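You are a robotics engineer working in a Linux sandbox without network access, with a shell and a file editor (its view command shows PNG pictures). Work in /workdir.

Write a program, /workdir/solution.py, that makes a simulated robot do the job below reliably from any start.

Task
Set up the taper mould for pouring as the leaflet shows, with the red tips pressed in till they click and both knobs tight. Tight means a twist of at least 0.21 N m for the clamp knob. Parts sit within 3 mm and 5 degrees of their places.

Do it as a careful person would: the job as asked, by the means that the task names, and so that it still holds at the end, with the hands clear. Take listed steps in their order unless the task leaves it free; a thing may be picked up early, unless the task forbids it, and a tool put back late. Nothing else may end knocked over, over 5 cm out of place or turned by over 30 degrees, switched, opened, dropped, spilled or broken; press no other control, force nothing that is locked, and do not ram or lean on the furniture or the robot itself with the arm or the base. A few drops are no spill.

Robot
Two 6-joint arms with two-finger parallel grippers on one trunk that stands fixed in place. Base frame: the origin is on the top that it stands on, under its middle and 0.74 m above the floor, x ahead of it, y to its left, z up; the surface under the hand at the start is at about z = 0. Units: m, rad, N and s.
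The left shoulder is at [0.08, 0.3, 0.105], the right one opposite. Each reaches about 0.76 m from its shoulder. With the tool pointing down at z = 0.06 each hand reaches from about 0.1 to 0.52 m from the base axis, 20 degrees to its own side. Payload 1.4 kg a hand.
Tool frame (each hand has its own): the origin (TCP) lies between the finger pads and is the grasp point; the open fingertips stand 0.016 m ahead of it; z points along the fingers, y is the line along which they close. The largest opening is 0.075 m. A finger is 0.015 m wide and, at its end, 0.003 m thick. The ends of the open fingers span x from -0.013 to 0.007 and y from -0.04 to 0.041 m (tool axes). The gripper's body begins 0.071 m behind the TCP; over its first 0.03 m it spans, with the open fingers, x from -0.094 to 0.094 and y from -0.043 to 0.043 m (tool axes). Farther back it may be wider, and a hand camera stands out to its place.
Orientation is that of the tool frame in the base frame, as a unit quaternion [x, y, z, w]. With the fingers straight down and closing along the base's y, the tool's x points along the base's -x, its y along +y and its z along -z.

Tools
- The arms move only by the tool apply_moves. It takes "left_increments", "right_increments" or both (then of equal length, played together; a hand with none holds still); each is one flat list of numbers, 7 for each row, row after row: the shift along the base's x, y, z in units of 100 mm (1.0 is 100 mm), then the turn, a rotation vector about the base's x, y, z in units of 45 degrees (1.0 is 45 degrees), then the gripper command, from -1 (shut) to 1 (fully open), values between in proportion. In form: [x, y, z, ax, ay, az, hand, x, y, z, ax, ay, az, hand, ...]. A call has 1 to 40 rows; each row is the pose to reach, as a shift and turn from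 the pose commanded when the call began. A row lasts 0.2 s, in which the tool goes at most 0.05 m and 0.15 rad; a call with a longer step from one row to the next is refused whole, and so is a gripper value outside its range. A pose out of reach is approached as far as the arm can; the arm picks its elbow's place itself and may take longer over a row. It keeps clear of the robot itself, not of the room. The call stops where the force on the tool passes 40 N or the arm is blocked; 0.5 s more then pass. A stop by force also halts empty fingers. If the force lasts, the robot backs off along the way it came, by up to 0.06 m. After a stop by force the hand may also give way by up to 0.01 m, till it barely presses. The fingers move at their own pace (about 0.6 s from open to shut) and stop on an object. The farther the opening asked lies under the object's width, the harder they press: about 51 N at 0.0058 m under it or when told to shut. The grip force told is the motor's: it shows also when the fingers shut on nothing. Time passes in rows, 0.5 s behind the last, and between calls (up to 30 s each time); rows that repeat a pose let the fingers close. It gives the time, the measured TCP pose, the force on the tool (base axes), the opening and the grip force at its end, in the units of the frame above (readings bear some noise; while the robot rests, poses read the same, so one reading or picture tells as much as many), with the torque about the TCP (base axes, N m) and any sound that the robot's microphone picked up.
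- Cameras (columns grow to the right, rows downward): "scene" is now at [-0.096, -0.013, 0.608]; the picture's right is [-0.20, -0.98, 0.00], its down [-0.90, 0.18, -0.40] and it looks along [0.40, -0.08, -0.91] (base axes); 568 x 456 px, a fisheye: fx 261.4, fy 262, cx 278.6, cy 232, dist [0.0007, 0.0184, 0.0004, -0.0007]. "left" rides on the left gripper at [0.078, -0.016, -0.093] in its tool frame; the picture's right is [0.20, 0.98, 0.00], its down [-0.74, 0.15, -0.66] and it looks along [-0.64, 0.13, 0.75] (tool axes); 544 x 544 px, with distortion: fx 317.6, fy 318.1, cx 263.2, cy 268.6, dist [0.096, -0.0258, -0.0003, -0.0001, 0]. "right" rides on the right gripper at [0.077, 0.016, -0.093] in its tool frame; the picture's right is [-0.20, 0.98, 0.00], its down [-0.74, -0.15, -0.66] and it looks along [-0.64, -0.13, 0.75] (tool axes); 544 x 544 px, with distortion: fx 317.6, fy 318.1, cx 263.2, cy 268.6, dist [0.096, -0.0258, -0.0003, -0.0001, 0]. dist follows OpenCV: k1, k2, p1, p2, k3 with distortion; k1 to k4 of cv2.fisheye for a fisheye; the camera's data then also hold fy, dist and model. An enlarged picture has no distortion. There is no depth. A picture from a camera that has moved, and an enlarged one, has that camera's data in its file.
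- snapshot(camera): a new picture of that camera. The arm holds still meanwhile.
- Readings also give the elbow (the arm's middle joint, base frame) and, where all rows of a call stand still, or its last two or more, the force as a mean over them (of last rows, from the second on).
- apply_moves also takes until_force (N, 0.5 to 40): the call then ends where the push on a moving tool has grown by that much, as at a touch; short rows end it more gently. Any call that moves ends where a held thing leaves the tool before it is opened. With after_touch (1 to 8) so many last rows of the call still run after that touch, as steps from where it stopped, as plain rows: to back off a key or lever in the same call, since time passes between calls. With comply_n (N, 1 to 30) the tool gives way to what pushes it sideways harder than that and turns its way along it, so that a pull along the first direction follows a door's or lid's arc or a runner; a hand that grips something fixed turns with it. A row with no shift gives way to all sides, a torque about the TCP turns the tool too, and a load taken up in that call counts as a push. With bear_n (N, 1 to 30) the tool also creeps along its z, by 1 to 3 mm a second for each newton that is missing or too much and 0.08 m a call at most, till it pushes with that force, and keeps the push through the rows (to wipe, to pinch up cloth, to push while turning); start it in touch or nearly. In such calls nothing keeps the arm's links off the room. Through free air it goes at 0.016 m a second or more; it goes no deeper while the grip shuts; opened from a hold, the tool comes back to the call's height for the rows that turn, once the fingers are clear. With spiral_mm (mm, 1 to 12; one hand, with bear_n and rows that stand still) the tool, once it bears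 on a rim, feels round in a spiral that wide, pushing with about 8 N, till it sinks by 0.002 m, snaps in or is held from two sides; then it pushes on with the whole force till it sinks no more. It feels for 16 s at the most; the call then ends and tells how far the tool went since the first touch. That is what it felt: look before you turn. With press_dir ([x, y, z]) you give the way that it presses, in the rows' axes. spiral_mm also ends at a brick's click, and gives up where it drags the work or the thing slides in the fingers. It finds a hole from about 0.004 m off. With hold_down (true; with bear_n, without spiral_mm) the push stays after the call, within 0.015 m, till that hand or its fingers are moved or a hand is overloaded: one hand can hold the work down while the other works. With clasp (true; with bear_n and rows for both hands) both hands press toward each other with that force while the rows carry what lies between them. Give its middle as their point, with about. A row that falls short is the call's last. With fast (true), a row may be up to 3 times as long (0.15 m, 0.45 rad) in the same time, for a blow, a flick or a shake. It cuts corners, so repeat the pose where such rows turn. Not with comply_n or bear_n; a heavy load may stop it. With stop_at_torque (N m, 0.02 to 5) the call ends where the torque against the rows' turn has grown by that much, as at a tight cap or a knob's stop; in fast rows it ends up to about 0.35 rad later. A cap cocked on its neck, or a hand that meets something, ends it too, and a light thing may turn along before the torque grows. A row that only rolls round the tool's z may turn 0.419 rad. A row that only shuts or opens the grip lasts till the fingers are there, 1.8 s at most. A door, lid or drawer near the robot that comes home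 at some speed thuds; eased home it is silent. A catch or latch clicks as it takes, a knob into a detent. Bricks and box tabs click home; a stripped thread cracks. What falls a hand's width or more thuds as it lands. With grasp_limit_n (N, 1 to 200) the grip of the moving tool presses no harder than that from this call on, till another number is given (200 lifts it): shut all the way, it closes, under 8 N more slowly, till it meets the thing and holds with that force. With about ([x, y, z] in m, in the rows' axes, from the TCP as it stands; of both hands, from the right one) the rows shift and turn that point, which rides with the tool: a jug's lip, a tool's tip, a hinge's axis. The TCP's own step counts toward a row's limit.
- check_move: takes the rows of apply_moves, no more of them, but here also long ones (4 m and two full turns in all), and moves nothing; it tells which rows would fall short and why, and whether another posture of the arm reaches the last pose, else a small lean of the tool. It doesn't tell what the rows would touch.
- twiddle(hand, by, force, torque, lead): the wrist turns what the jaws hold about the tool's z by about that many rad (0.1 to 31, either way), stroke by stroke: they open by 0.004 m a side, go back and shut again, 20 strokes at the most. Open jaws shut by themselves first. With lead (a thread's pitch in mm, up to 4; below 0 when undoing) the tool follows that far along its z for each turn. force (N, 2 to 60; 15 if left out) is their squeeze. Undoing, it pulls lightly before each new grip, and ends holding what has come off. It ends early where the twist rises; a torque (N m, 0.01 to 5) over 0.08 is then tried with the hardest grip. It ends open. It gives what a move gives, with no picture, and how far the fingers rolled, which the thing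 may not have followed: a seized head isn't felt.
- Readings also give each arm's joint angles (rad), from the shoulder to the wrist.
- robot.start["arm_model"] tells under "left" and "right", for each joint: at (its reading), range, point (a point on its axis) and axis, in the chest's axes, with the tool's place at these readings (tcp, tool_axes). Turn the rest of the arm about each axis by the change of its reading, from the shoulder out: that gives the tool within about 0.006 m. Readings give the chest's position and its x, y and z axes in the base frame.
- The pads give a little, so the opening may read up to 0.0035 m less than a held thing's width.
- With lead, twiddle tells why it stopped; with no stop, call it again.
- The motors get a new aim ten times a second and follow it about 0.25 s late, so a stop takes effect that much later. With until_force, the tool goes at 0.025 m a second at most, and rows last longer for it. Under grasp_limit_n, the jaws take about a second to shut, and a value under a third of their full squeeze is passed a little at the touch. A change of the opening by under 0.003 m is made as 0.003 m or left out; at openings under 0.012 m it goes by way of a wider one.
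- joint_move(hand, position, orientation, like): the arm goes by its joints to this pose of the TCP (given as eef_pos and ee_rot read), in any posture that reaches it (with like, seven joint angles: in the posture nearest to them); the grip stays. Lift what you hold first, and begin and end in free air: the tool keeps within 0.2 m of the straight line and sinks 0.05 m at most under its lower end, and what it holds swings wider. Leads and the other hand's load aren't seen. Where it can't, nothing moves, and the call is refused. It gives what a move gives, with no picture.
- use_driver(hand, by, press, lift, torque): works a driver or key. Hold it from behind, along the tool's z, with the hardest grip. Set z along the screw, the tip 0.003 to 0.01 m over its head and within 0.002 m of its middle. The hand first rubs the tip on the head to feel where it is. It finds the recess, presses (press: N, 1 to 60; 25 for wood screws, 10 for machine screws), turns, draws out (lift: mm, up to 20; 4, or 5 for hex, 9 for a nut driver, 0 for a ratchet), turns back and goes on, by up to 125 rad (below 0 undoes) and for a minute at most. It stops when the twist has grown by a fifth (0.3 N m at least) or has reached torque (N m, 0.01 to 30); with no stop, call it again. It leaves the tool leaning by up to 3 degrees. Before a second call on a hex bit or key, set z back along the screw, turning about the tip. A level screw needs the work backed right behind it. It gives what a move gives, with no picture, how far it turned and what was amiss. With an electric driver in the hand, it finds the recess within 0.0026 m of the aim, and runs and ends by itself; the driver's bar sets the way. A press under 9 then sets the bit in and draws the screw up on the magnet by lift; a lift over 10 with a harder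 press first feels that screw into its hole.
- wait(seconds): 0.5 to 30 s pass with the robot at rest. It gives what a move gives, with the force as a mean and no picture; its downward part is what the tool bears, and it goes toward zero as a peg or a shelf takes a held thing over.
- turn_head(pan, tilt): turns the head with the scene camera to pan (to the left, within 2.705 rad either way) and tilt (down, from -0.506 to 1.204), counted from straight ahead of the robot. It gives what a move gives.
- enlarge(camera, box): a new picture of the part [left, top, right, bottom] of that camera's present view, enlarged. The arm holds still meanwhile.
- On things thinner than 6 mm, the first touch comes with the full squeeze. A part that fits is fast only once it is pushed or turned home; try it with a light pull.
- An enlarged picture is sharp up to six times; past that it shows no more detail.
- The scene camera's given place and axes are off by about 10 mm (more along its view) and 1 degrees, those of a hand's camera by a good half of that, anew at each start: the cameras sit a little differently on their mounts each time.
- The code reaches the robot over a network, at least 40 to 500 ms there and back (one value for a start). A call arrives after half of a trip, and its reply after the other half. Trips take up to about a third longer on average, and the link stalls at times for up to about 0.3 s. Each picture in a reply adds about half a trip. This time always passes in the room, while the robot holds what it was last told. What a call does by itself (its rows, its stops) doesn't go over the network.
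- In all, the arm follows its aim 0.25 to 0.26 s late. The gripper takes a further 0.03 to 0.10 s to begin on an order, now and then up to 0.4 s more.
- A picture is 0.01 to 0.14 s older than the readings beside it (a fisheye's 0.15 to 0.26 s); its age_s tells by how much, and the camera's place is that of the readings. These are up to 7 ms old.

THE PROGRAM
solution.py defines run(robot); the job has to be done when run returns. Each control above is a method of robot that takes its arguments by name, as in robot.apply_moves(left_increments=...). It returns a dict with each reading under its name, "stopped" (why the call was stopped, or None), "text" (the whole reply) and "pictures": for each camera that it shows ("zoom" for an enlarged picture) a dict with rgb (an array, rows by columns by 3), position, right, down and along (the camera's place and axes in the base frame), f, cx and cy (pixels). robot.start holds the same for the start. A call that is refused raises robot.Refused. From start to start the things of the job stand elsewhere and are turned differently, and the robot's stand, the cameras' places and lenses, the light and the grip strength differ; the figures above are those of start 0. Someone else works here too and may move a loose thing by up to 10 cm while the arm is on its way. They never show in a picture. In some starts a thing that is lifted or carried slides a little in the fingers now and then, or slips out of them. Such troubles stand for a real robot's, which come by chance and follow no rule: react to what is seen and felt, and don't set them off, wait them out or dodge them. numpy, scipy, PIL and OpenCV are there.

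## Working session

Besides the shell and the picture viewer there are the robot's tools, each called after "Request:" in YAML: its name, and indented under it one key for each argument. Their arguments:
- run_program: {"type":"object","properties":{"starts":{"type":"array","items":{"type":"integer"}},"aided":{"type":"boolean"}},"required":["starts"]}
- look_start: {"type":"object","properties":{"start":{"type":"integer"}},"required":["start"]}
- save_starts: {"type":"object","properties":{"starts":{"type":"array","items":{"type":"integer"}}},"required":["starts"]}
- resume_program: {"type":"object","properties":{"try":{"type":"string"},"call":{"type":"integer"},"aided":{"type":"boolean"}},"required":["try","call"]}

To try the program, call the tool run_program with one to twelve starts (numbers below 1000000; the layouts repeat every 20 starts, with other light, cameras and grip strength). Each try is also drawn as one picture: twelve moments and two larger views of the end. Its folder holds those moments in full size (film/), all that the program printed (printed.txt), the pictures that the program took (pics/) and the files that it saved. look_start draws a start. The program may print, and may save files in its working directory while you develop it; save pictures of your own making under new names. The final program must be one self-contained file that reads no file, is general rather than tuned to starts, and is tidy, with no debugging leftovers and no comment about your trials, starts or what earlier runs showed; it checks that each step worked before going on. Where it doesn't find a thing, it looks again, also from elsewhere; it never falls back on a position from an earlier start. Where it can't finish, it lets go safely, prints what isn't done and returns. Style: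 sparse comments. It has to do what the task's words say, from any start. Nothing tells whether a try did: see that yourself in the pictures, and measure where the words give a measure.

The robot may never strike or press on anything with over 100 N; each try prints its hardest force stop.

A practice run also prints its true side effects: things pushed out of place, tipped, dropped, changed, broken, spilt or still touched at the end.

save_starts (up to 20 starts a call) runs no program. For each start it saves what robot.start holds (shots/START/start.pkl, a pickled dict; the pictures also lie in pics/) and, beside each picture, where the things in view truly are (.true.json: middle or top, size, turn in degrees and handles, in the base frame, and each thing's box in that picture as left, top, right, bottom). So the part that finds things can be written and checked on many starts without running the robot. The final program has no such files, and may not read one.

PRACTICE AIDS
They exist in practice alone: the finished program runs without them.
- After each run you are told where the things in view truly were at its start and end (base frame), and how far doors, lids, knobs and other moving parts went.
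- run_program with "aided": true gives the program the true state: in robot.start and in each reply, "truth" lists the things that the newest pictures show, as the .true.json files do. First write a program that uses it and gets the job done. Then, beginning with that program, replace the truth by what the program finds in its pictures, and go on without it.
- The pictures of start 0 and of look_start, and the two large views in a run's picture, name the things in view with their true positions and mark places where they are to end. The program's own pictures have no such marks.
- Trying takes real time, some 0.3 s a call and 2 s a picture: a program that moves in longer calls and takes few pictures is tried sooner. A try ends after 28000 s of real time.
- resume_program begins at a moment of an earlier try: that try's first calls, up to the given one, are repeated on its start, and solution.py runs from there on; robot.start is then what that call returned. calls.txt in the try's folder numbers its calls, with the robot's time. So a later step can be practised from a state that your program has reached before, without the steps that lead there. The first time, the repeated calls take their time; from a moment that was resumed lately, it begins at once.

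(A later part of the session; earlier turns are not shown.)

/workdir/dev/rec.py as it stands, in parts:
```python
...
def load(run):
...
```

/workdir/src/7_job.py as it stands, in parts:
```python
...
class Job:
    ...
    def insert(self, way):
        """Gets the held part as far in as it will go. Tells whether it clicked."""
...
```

```bash
cd /workdir; for s in 20 28 31 34 38; do echo == $s; grep -E "PLAN|shut|at grip|again|TROUBLE|in hand|lower|hover|down|released|SEATED|felt" runs/027_start$s/notes.txt | head -$([ $s = 38 ] && echo 45 || echo 9) | cut -c1-170; done; grep -h "shut" runs/021*/notes.txt | head -5
```

```text
== 20
[62 100s] ==== PLAN tip left cost 5.2 lean 46 -0.08
[67 116s] again [ 1.69 -0.08  0.45]
[69 119s] at grip [ 0.69  0.37 -0.04]
[70 122s] shut 26.4 24.3
[72 123s] in hand [ 3.24  0.22 -2.59] [0.18 0.87 0.07] gap 26.4 true [0.309, 0.338, 0.025] [0.013, 0.037] 0
[77 132s] hover [-2.  -3.4 11.2] [-0.4  1.1 -0.1] F [-0.6, 0.8, 0.5] Mz -0.05 gap 29.7  true [0.241, -0.12, 0.032] [0.02, 0.045] 1
[78 135s]   lower 0 [-0.5 -1.1  7.1] [-0.1  0.  -0. ] F [-1.7, -0.3, 3.8] Mz 0.03 gap 29.7  true [0.244, -0.12, 0.028] [0.016, 0.04] 0
[79 137s]   lower 5 [ 2.1 -1.7 10. ] [ 0.  -0.5 -0.4] F [-2.5, -1.3, 9.9] Mz 0.01 gap 29.7  true [0.245, -0.12, 0.028] [0.016, 0.04] 0
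[80 139s]   lower 11 [ 4.8 -2.8 14.2] [-0.2 -1.4 -0.7] F [-0.8, 0.7, 13.5] Mz 0.01 gap 29.7  true [0.245, -0.12, 0.028] [0.016, 0.04] 0
== 28
[63 85s] ==== PLAN tip left cost 3.8 lean 20 -0.08
[68 96s] again [0.83 3.09 2.21]
[70 98s] at grip [-1.09  0.42  1.08]
[71 100s] shut 25.8 25.2
[71 100s] !!!! TROUBLE the tip is not gripped
[89 108s] ==== PLAN tip left cost 3.8 lean 20 -0.08
[93 116s] again [-1.82  1.34  0.04]
[95 118s] at grip [2.43 1.71 2.51]
[96 120s] shut 25.8 23.6
== 31
[62 84s] ==== PLAN tip left cost 3.2 lean 10 -0.08
[67 96s] at grip [-0.07  0.06 -0.58]
[68 98s] shut 26.0 25.2
[68 98s] !!!! TROUBLE the tip is not gripped
[86 106s] ==== PLAN tip left cost 3.2 lean 10 -0.08
[90 114s] at grip [0.04 0.78 0.32]
[91 116s] shut 25.7 25.2
[91 116s] !!!! TROUBLE the tip is not gripped
[109 125s] ==== PLAN tip left cost 3.2 lean 10 -0.08
== 34
[78 135s] ==== PLAN tip left cost 4.1 lean 10 -0.08
[81 148s] !!!! TROUBLE the tip is not where it was
[105 155s] ==== PLAN tip left cost 3.6 lean 10 -0.08
[109 180s] again [ 1.43  2.28 -2.63]
[111 183s] at grip [ 0.66 -0.49 -1.33]
[112 186s] shut 25.1 23.7
[112 186s] !!!! TROUBLE the tip is not gripped
[130 196s] ==== PLAN tip left cost 3.7 lean 20 -0.08
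[134 214s] at grip [ 0.11  0.49 -0.68]
== 38
[91 112s] ==== PLAN tip left cost 3.3 lean 10 -0.08
[96 125s] at grip [-0.27  0.87  0.22]
[97 128s] shut 26.3 24.1
[99 129s] in hand [-0.35  0.26  0.51] [-0.06  0.31 -0.28] gap 26.3 true [0.202, 0.611, 0.02] [0.008, 0.032] 1
[104 135s] hover [ 1.9  3.7 17.3] [ 0.2 -0.1  0.1] F [0.4, -0.2, 0.9] Mz -0.03 gap 26.3  true [0.202, 0.217, 0.037] [0.024, 0.049] 2
[105 138s]   lower 0 [-0.2  0.1  8.3] [-0.1  0.3 -0.2] F [0.9, -0.1, 2.2] Mz 0.0 gap 30.1  true [0.199, 0.218, 0.028] [0.015, 0.04] 2
[106 140s]   lower 1 [ 0.4 -0.9  6.6] [-0.3  0.  -0.3] F [-1.1, 0.4, 12.0] Mz -0.02 gap 30.1  true [0.198, 0.217, 0.026] [0.014, 0.039] 1
[107 141s]   lower 8 [ 0.9 -1.8  5. ] [-0.5 -0.2 -0.1] F [-0.8, -1.2, 12.2] Mz 0.05 gap 30.1  true [0.197, 0.216, 0.024] [0.012, 0.037] 1
[108 142s]   lower 10 [ 0.7 -2.   4.4] [-0.7 -0.1 -0.1] F [-0.3, -0.6, 14.7] Mz -0.04 gap 30.1  true [0.197, 0.216, 0.024] [0.011, 0.036] 1
[109 144s]   lower 12 [ 1.1 -1.9  1.3] [-0.6 -0.2 -0.2] F [-0.5, 0.2, 14.0] Mz 0.0 gap 30.1 ['heard: snap'] true [0.197, 0.216, 0.021] [0.008, 0.033] 1
[113 145s] down [ 0.2 -0.1  1. ] [ 2.5 -1.3 -0. ] F [-0.1, 0.0, 1.2] Mz 0.05 gap 30.1  true [0.197, 0.216, 0.021] [0.008, 0.033] 1
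[116 148s] released [-0.3 -0.5  0.9] [ 2.5 -1.  -0. ] F [0.8, 0.9, -2.0] Mz -0.04 gap 39.1  true [0.197, 0.216, 0.021] [0.008, 0.033] 1
[116 148s] SEATED tip 
[116 148s] ==== PLAN tip left cost 3.9 lean 20 -0.04
[120 156s] again [-2.32 -0.77 -6.25]
[122 158s] at grip [-1.54 -0.35 -4.01]
[123 161s] shut 25.9 27.1
[123 161s] !!!! TROUBLE the tip is not gripped
[140 168s] ==== PLAN tip left cost 4.0 lean 20 -0.04
[144 176s] again [-2.13  0.77 -3.55]
[146 179s] at grip [ 0.2  -1.24 -0.48]
[147 180s] shut 26.5 21.4
[149 182s] in hand [-1.3   0.11  0.76] [0.03 0.33 0.09] gap 25.7
[154 190s] hover [-1.3  0.8 13.9] [ 0.3  0.5 -0.3] F [0.5, 0.1, 0.7] Mz 0.04 gap 28.1 
[155 192s]   lower 0 [-0.7  0.5  5.4] [-0.   0.5 -0.1] F [0.4, -0.7, 5.8] Mz 0.02 gap 29.5 
[156 193s]   lower 2 [1.1 0.8 2.9] [ 0.1  0.1 -0. ] F [-1.1, 0.7, 12.5] Mz -0.03 gap 29.5 
[157 194s]   lower 6 [1.2 0.8 2.7] [-0.1 -0.2  0.2] F [-2.1, 0.7, 12.2] Mz 0.01 gap 29.5 
[158 195s]   lower 9 [1.5 0.8 2.8] [-0.1 -0.2  0.2] F [-2.2, 1.1, 12.2] Mz -0.02 gap 29.5 
[159 196s]   lower 11 [1.8 0.9 2.8] [-0.1 -0.3  0.2] F [-2.0, 0.5, 11.1] Mz -0.01 gap 29.5 
[160 196s]   lower 14 [1.9 1.1 2.8] [-0.1 -0.3  0.2] F [-2.1, 1.5, 12.6] Mz -0.02 gap 29.5 
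[161 197s]   lower 17 [2.  1.3 2.9] [-0.1 -0.4  0.2] F [-1.7, 0.7, 10.7] Mz 0.02 gap 29.5 
[162 198s]   lower 20 [1.9 1.7 3. ] [-0.1 -0.4  0.3] F [-2.3, 1.6, 11.9] Mz -0.02 gap 29.5 
[163 199s]   lower 23 [2.  1.9 3.2] [-0.  -0.4  0.4] F [-1.8, 0.4, 12.9] Mz -0.01 gap 29.5 
[164 200s]   lower 26 [2.2 2.1 3.3] [-0.  -0.5  0.4] F [-2.2, 0.7, 11.1] Mz -0.03 gap 29.5 
[165 200s]   lower 29 [2.4 2.3 3.5] [ 0.  -0.5  0.4] F [-1.2, 0.7, 12.7] Mz -0.03 gap 29.5 
[166 201s]   lower 31 [2.6 2.5 3.6] [ 0.1 -0.5  0.4] F [-1.7, 0.1, 11.9] Mz -0.01 gap 29.5 
[168 210s] felt [2.6 4.3 3.1] [-0.7  0.   2.5] F [-3.3, 3.3, 0.7] Mz 0.06 gap 29.3 
[169 212s]   lower 0 [3.  3.8 3.1] [-0.4 -0.2  2.5] F [-4.1, 6.3, 5.2] Mz 0.05 gap 29.3 
[170 213s]   lower 4 [2.8 4.1 3.2] [-0.5 -0.3  2.5] F [-4.1, 4.1, 4.9] Mz 0.05 gap 29.3 
[171 215s]   lower 7 [3.3 3.6 3.3] [-0.5 -0.3  2.4] F [-4.1, 3.9, 3.8] Mz 0.04 gap 29.3 
[172 216s]   lower 10 [3.1 3.7 3.4] [-0.6 -0.3  2.4] F [-3.1, 5.0, 5.2] Mz 0.09 gap 29.3 
[173 218s]   lower 13 [3.2 3.5 3.3] [-0.5 -0.3  2.3] F [-2.4, 2.5, 6.1] Mz 0.06 gap 29.3 
[174 220s]   lower 16 [3.6 3.1 3.4] [-0.6 -0.4  2.1] F [-2.2, 3.2, 6.8] Mz 0.08 gap 29.3 
[175 221s]   lower 18 [3.6 3.2 3.4] [-0.6 -0.5  2.2] F [-2.6, 2.8, 8.2] Mz 0.08 gap 29.3 
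[176 223s]   lower 21 [3.9 3.1 3.5] [-0.4 -0.5  2.1] F [-2.9, 2.4, 9.4] Mz 0.09 gap 29.3 
[42 64s] shut 28.5 9.2
[65 99s] shut 28.5 10.9
[88 133s] shut 28.9 8.9
[109 162s] shut 28.5 9.0
[132 191s] shut 28.5 11.7
```

```bash
cd /workdir; cat > dev/calls.py <<'E'
import sys; sys.path.insert(0,'/workdir/dev')
import pickle,numpy as np
np.set_printoptions(precision=1,suppress=True,linewidth=200)
f=open(f'/workdir/runs/{sys.argv[1]}/log.pkl','rb'); a,b=int(sys.argv[2]),int(sys.argv[3]); base=None
while True:
    try: e=pickle.load(f)
    except EOFError: break
    if a<=e['n']<=b and e['name']=='apply_moves':
        r,kw=e['r'],e['kw']; h='left' if 'left_increments' in kw else 'right'; rows=np.reshape(kw[h+'_increments'],(-1,7))
        print(e['n'],'%.1f'%r['time'],h[0],len(rows),'d',rows[-1,:3]*100,rows[-1,3:6]*45,'g %.2f'%rows[-1,6],{k:v for k,v in kw.items() if 'incr' not in k} or '','pos',np.array(r[h+'_eef_pos'])*1000,'F',r[h+'_ft_force'],'M',r[h+'_moment'],'gap %.1f'%(r[h+'_finger_gap']*1000),r[h+'_grip_force'],r['stopped'] or '')
E
python3 dev/calls.py 027_start38 96 110;echo; python3 dev/calls.py 027_start38 147 166; echo; python3 dev/calls.py 027_start20 69 82; echo; python3 dev/calls.py 021_start14 41 56
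```

```text
97 127.5 l 2 d [0. 0. 0.] [0. 0. 0.] g -1.00 {'grasp_limit_n': 28} pos [193.3 614.9  36.1] F [0.6, 1.5, 2.8] M [0.0, 0.06, 0.02] gap 26.3 24.1 
98 128.6 l 3 d [ 1.6  3.5 21.4] [ 1.2 -0.5 -0.1] g -1.00  pos [193.8 614.9  44.9] F [0.3, -0.2, -1.0] M [0.03, 0.02, 0.06] gap 26.3 24.2 
100 133.4 l 19 d [   5.7 -404.3    6.5] [ -1.7   1.5 -70.3] g -1.00  pos [199.4 212.3  61.1] F [0.8, -0.3, 1.5] M [-0.01, 0.02, -0.03] gap 26.3 24.6 
101 134.8 l 4 d [ 2.   3.3 -4.6] [ 0.1 -0.   0.5] g -1.00  pos [201.9 214.6  57.4] F [0.4, -0.2, 0.9] M [0.0, 0.03, -0.03] gap 26.3 24.2 
105 137.5 l 6 d [ -4.2  -1.3 -10.4] [ 0.1  0.2 -0.4] g -1.00  pos [198.  214.6  48.6] F [0.9, -0.1, 2.2] M [0.09, 0.03, 0.0] gap 30.1 31.0 
106 139.7 l 8 d [ -1.6   1.  -11.3] [0.3 0.5 0. ] g -1.00  pos [197.2 213.9  46.5] F [-1.1, 0.4, 12.0] M [0.09, -0.04, -0.02] gap 30.1 30.6 
107 141.0 l 4 d [-5.7  5.3 -1.4] [1.2 1.5 0.3] g -1.00  pos [196.  213.9  44.4] F [-0.8, -1.2, 12.2] M [-0.01, 0.01, 0.05] gap 30.1 29.8 
108 142.4 l 4 d [-1.7  1.3 -3.2] [0.3 0.4 0. ] g -1.00  pos [196.  214.   43.8] F [-0.3, -0.6, 14.7] M [0.0, 0.03, -0.04] gap 30.1 29.5 
109 143.8 l 4 d [-2.8  1.2 -3.1] [ 0.4  0.6 -0.2] g -1.00  pos [195.8 213.8  40.3] F [-0.5, 0.2, 14.0] M [-0.03, 0.03, 0.0] gap 30.1 29.9 
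110 144.8 l 2 d [ 12.5 -10.6  16.5] [-3.  -2.8 -0.2] g -1.00  pos [196.3 213.4  41.1] F [-0.1, 0.0, 1.2] M [-0.08, 0.02, 0.05] gap 30.1 30.2 

147 180.5 l 2 d [0. 0. 0.] [0. 0. 0.] g -1.00 {'grasp_limit_n': 28} pos [462.7 578.1  32.5] F [-0.9, -1.3, 1.1] M [0.01, -0.01, -0.01] gap 26.5 21.4 
148 181.7 l 3 d [ 4.7  2.  28.5] [ 1.3 -1.7 -0.1] g -1.00  pos [464.3 577.5  43.2] F [-0.5, 0.9, -1.5] M [0.0, -0.01, -0.03] gap 25.7 25.9 
150 188.0 l 25 d [-265.2 -404.5    8.9] [  1.3   1.6 -99.8] g -1.00  pos [200.8 172.3  66.2] F [0.8, -1.1, 1.3] M [0.0, 0.06, 0.05] gap 25.7 25.4 
151 189.7 l 5 d [ -2.4   0.2 -10.5] [ 1.2  1.1 -0.6] g -1.00  pos [199.2 173.2  56.6] F [0.5, 0.1, 0.7] M [0.03, 0.03, 0.04] gap 28.1 34.4 
155 191.8 l 6 d [ -2.9  -1.8 -12.7] [-0.5  1.2  0.4] g -1.00  pos [198.8 172.2  48. ] F [0.4, -0.7, 5.8] M [0.13, 0.05, 0.02] gap 29.5 29.9 
156 193.4 l 5 d [-1.7  3.5 -8.5] [0.7 0.6 0.4] g -1.00  pos [198.8 171.   45.1] F [-1.1, 0.7, 12.5] M [0.04, 0.07, -0.03] gap 29.5 29.3 
157 194.2 l 4 d [-5.7  6.3 -3.7] [ 1.6  1.3 -0.4] g -1.00  pos [198.9 171.2  45. ] F [-2.1, 0.7, 12.2] M [0.09, 0.09, 0.01] gap 29.5 29.5 
158 195.0 l 4 d [-3.5  4.4 -3.3] [1.1 0.7 0. ] g -1.00  pos [198.9 171.2  45. ] F [-2.2, 1.1, 12.2] M [0.07, 0.08, -0.02] gap 29.5 29.5 
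159 195.7 l 4 d [-3.7  4.5 -2.8] [1.1 0.6 0. ] g -1.00  pos [198.9 171.2  44.9] F [-2.0, 0.5, 11.1] M [0.11, 0.09, -0.01] gap 29.5 30.0 
160 196.5 l 4 d [-4.   3.7 -2.2] [ 0.7  0.6 -0.1] g -1.00  pos [198.9 171.2  44.9] F [-2.1, 1.5, 12.6] M [0.08, 0.1, -0.02] gap 29.5 30.1 
161 197.3 l 4 d [-4.3  3.9 -2.7] [ 0.9  0.8 -0.1] g -1.00  pos [198.9 171.2  44.9] F [-1.7, 0.7, 10.7] M [0.09, 0.05, 0.02] gap 29.5 28.7 
162 198.1 l 4 d [-4.8  4.1 -3.2] [ 1.1  1.  -0.2] g -1.00  pos [198.9 171.2  44.9] F [-2.3, 1.6, 11.9] M [0.09, 0.06, -0.02] gap 29.5 29.6 
163 198.8 l 4 d [-4.8  4.3 -3. ] [ 1.1  1.  -0.1] g -1.00  pos [198.9 171.2  44.9] F [-1.8, 0.4, 12.9] M [0.11, 0.03, -0.01] gap 29.5 29.3 
164 199.6 l 4 d [-4.6  4.7 -2.8] [1.1 1.  0. ] g -1.00  pos [198.9 171.2  44.9] F [-2.2, 0.7, 11.1] M [0.08, 0.08, -0.03] gap 29.5 29.2 
165 200.3 l 4 d [-4.6  4.7 -2.6] [1.1 1.  0. ] g -1.00  pos [198.9 171.2  44.9] F [-1.2, 0.7, 12.7] M [0.09, 0.06, -0.03] gap 29.5 29.1 
166 201.1 l 4 d [-4.7  4.7 -2.4] [1.1 1.  0. ] g -1.00  pos [198.9 171.2  44.9] F [-1.7, 0.1, 11.9] M [0.13, 0.07, -0.01] gap 29.5 29.1 

70 121.9 l 2 d [0. 0. 0.] [0. 0. 0.] g -1.00 {'grasp_limit_n': 28} pos [308.3 334.8  26.6] F [-0.5, 0.3, 1.0] M [-0.07, 0.01, -0.05] gap 26.4 24.3 
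71 123.3 l 3 d [ 4.6 -1.3 19.9] [-0.3 -1.3 -0.2] g -1.00  pos [308.4 335.3  39.6] F [-0.6, 0.4, -1.8] M [0.02, -0.04, -0.03] gap 26.4 24.7 
73 129.7 l 21 d [ -71.4 -462.9   17.8] [ -0.8   0.1 -70.2] g -1.00  pos [ 239.5 -127.9   55.1] F [1.4, 1.0, 0.0] M [-0.06, 0.01, -0.01] gap 29.3 28.0 
74 131.6 l 5 d [  1.8   0.4 -11.5] [0.4 0.3 0.7] g -1.00  pos [ 239.5 -128.9   54.3] F [-0.6, 0.8, 0.5] M [0.0, -0.02, -0.05] gap 29.7 29.1 
78 135.2 l 6 d [ 5.3  1.3 -9.9] [-0.4 -1.2  0.2] g -1.00  pos [ 242.6 -128.7   50.1] F [-1.7, -0.3, 3.8] M [0.1, 0.05, 0.03] gap 29.7 29.2 
79 137.3 l 6 d [ -9.9  14.3 -25.5] [ 4.6  3.4 -0.9] g -1.00  pos [ 241.6 -129.    48.6] F [-2.5, -1.3, 9.9] M [0.11, 0.08, 0.01] gap 29.7 28.9 
80 139.1 l 5 d [-14.3  23.3 -26.5] [ 6.3  4.7 -0.4] g -1.00  pos [ 239.8 -128.2   46.7] F [-0.8, 0.7, 13.5] M [0.16, 0.02, 0.01] gap 29.7 29.0 
81 141.1 l 6 d [-11.7  15.4 -17.1] [ 4.6  4.  -0.5] g -1.00  pos [ 239.6 -127.9   45. ] F [0.2, 0.6, 18.3] M [0.15, 0.03, -0.01] gap 29.5 28.8 
82 143.2 l 6 d [-12.8  24.6 -19.5] [ 5.6  3.9 -0.1] g -1.00  pos [ 238.9 -126.5   41.5] F [1.1, -3.5, 22.2] M [0.27, 0.03, -0.04] gap 29.7 28.6 

42 64.5 l 2 d [0. 0. 0.] [0. 0. 0.] g -1.00 {'grasp_limit_n': 14} pos [386.  544.2  31.5] F [-1.5, -1.5, 0.8] M [0.03, -0.02, 0.0] gap 28.5 9.2 
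43 65.6 l 3 d [ 1.8  0.9 22.9] [ 0.6 -0.8 -0.2] g -1.00  pos [385.5 543.8  42.3] F [0.5, -0.2, -0.4] M [0.02, -0.02, 0.01] gap 28.5 9.8 
45 72.9 l 31 d [ -76.8 -422.4    6.9] [   2.5    5.8 -174.4] g -1.00  pos [310.6 120.9  61.6] F [-1.3, 1.8, 0.4] M [-0.06, -0.02, 0.02] gap 28.5 9.3 
46 74.1 l 3 d [ 1.2  2.9 -6.4] [ 0.  -0.1  1. ] g -1.00  pos [310.8 123.8  54. ] F [0.9, -1.2, 1.2] M [0.01, 0.04, 0.0] gap 29.2 13.5 
50 76.8 l 8 d [ -1.3  -2.7 -15.5] [-0.6  0.5  0.8] g -1.00  pos [311.4 122.6  45.3] F [1.1, 0.0, 5.3] M [0.03, -0.02, -0.03] gap 30.0 17.6 
51 77.7 l 2 d [0. 0. 0.] [0. 0. 0.] g -1.00 {'grasp_limit_n': 30} pos [311.4 122.6  45.2] F [0.1, -0.2, 6.0] M [0.04, -0.02, -0.02] gap 29.6 29.0 
52 79.5 l 6 d [ -2.2  -2.5 -12.2] [-0.3  1.3 -0.3] g -1.00  pos [310.9 122.2  44.2] F [-0.2, 0.0, 10.7] M [0.09, -0.03, -0.04] gap 29.6 29.0 
53 81.2 l 6 d [ -3.1  -1.  -14.7] [-0.   1.3  0.2] g -1.00  pos [310.3 121.8  37.8] F [0.7, -0.2, 17.0] M [0.04, 0.0, -0.05] gap 29.6 28.3 
54 82.2 l 2 d [ 5.7  2.2 29.7] [ 0.2 -2.5 -0.1] g -1.00  pos [310.4 123.1  39.6] F [-2.5, 1.0, -0.4] M [0.06, -0.1, 0.01] gap 29.6 28.4 
55 83.0 l 1 d [0.3 1.3 1.9] [ 0.2 -0.  -0. ] g -1.00  pos [310.5 122.7  39.7] F [0.4, -0.2, 0.5] M [0.05, -0.03, -0.03] gap 29.6 28.5 
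56 83.8 l 1 d [0. 0. 0.] [0. 0. 0.] g 0.04  pos [310.4 122.6  39.7] F [0.1, -0.1, 0.7] M [0.04, 0.02, 0.02] gap 39.6 0.0 
```

```bash
cd /workdir; wc -l src/*; ls runs | tail -20
```

```text
  210 src/1_geo.py
  223 src/2_parts.py
  260 src/3_vision.py
  166 src/4_arm.py
  244 src/5_room.py
  205 src/6_find.py
  490 src/7_job.py
 1798 total
020_start15
020_start16
020_start17
020_start18
020_start19
021_start14
021_start7
022_start14
023_start14
024_start14
025_start14
026_start14
027_start20
027_start28
027_start30
027_start31
027_start32
027_start34
027_start38
027_start39
```

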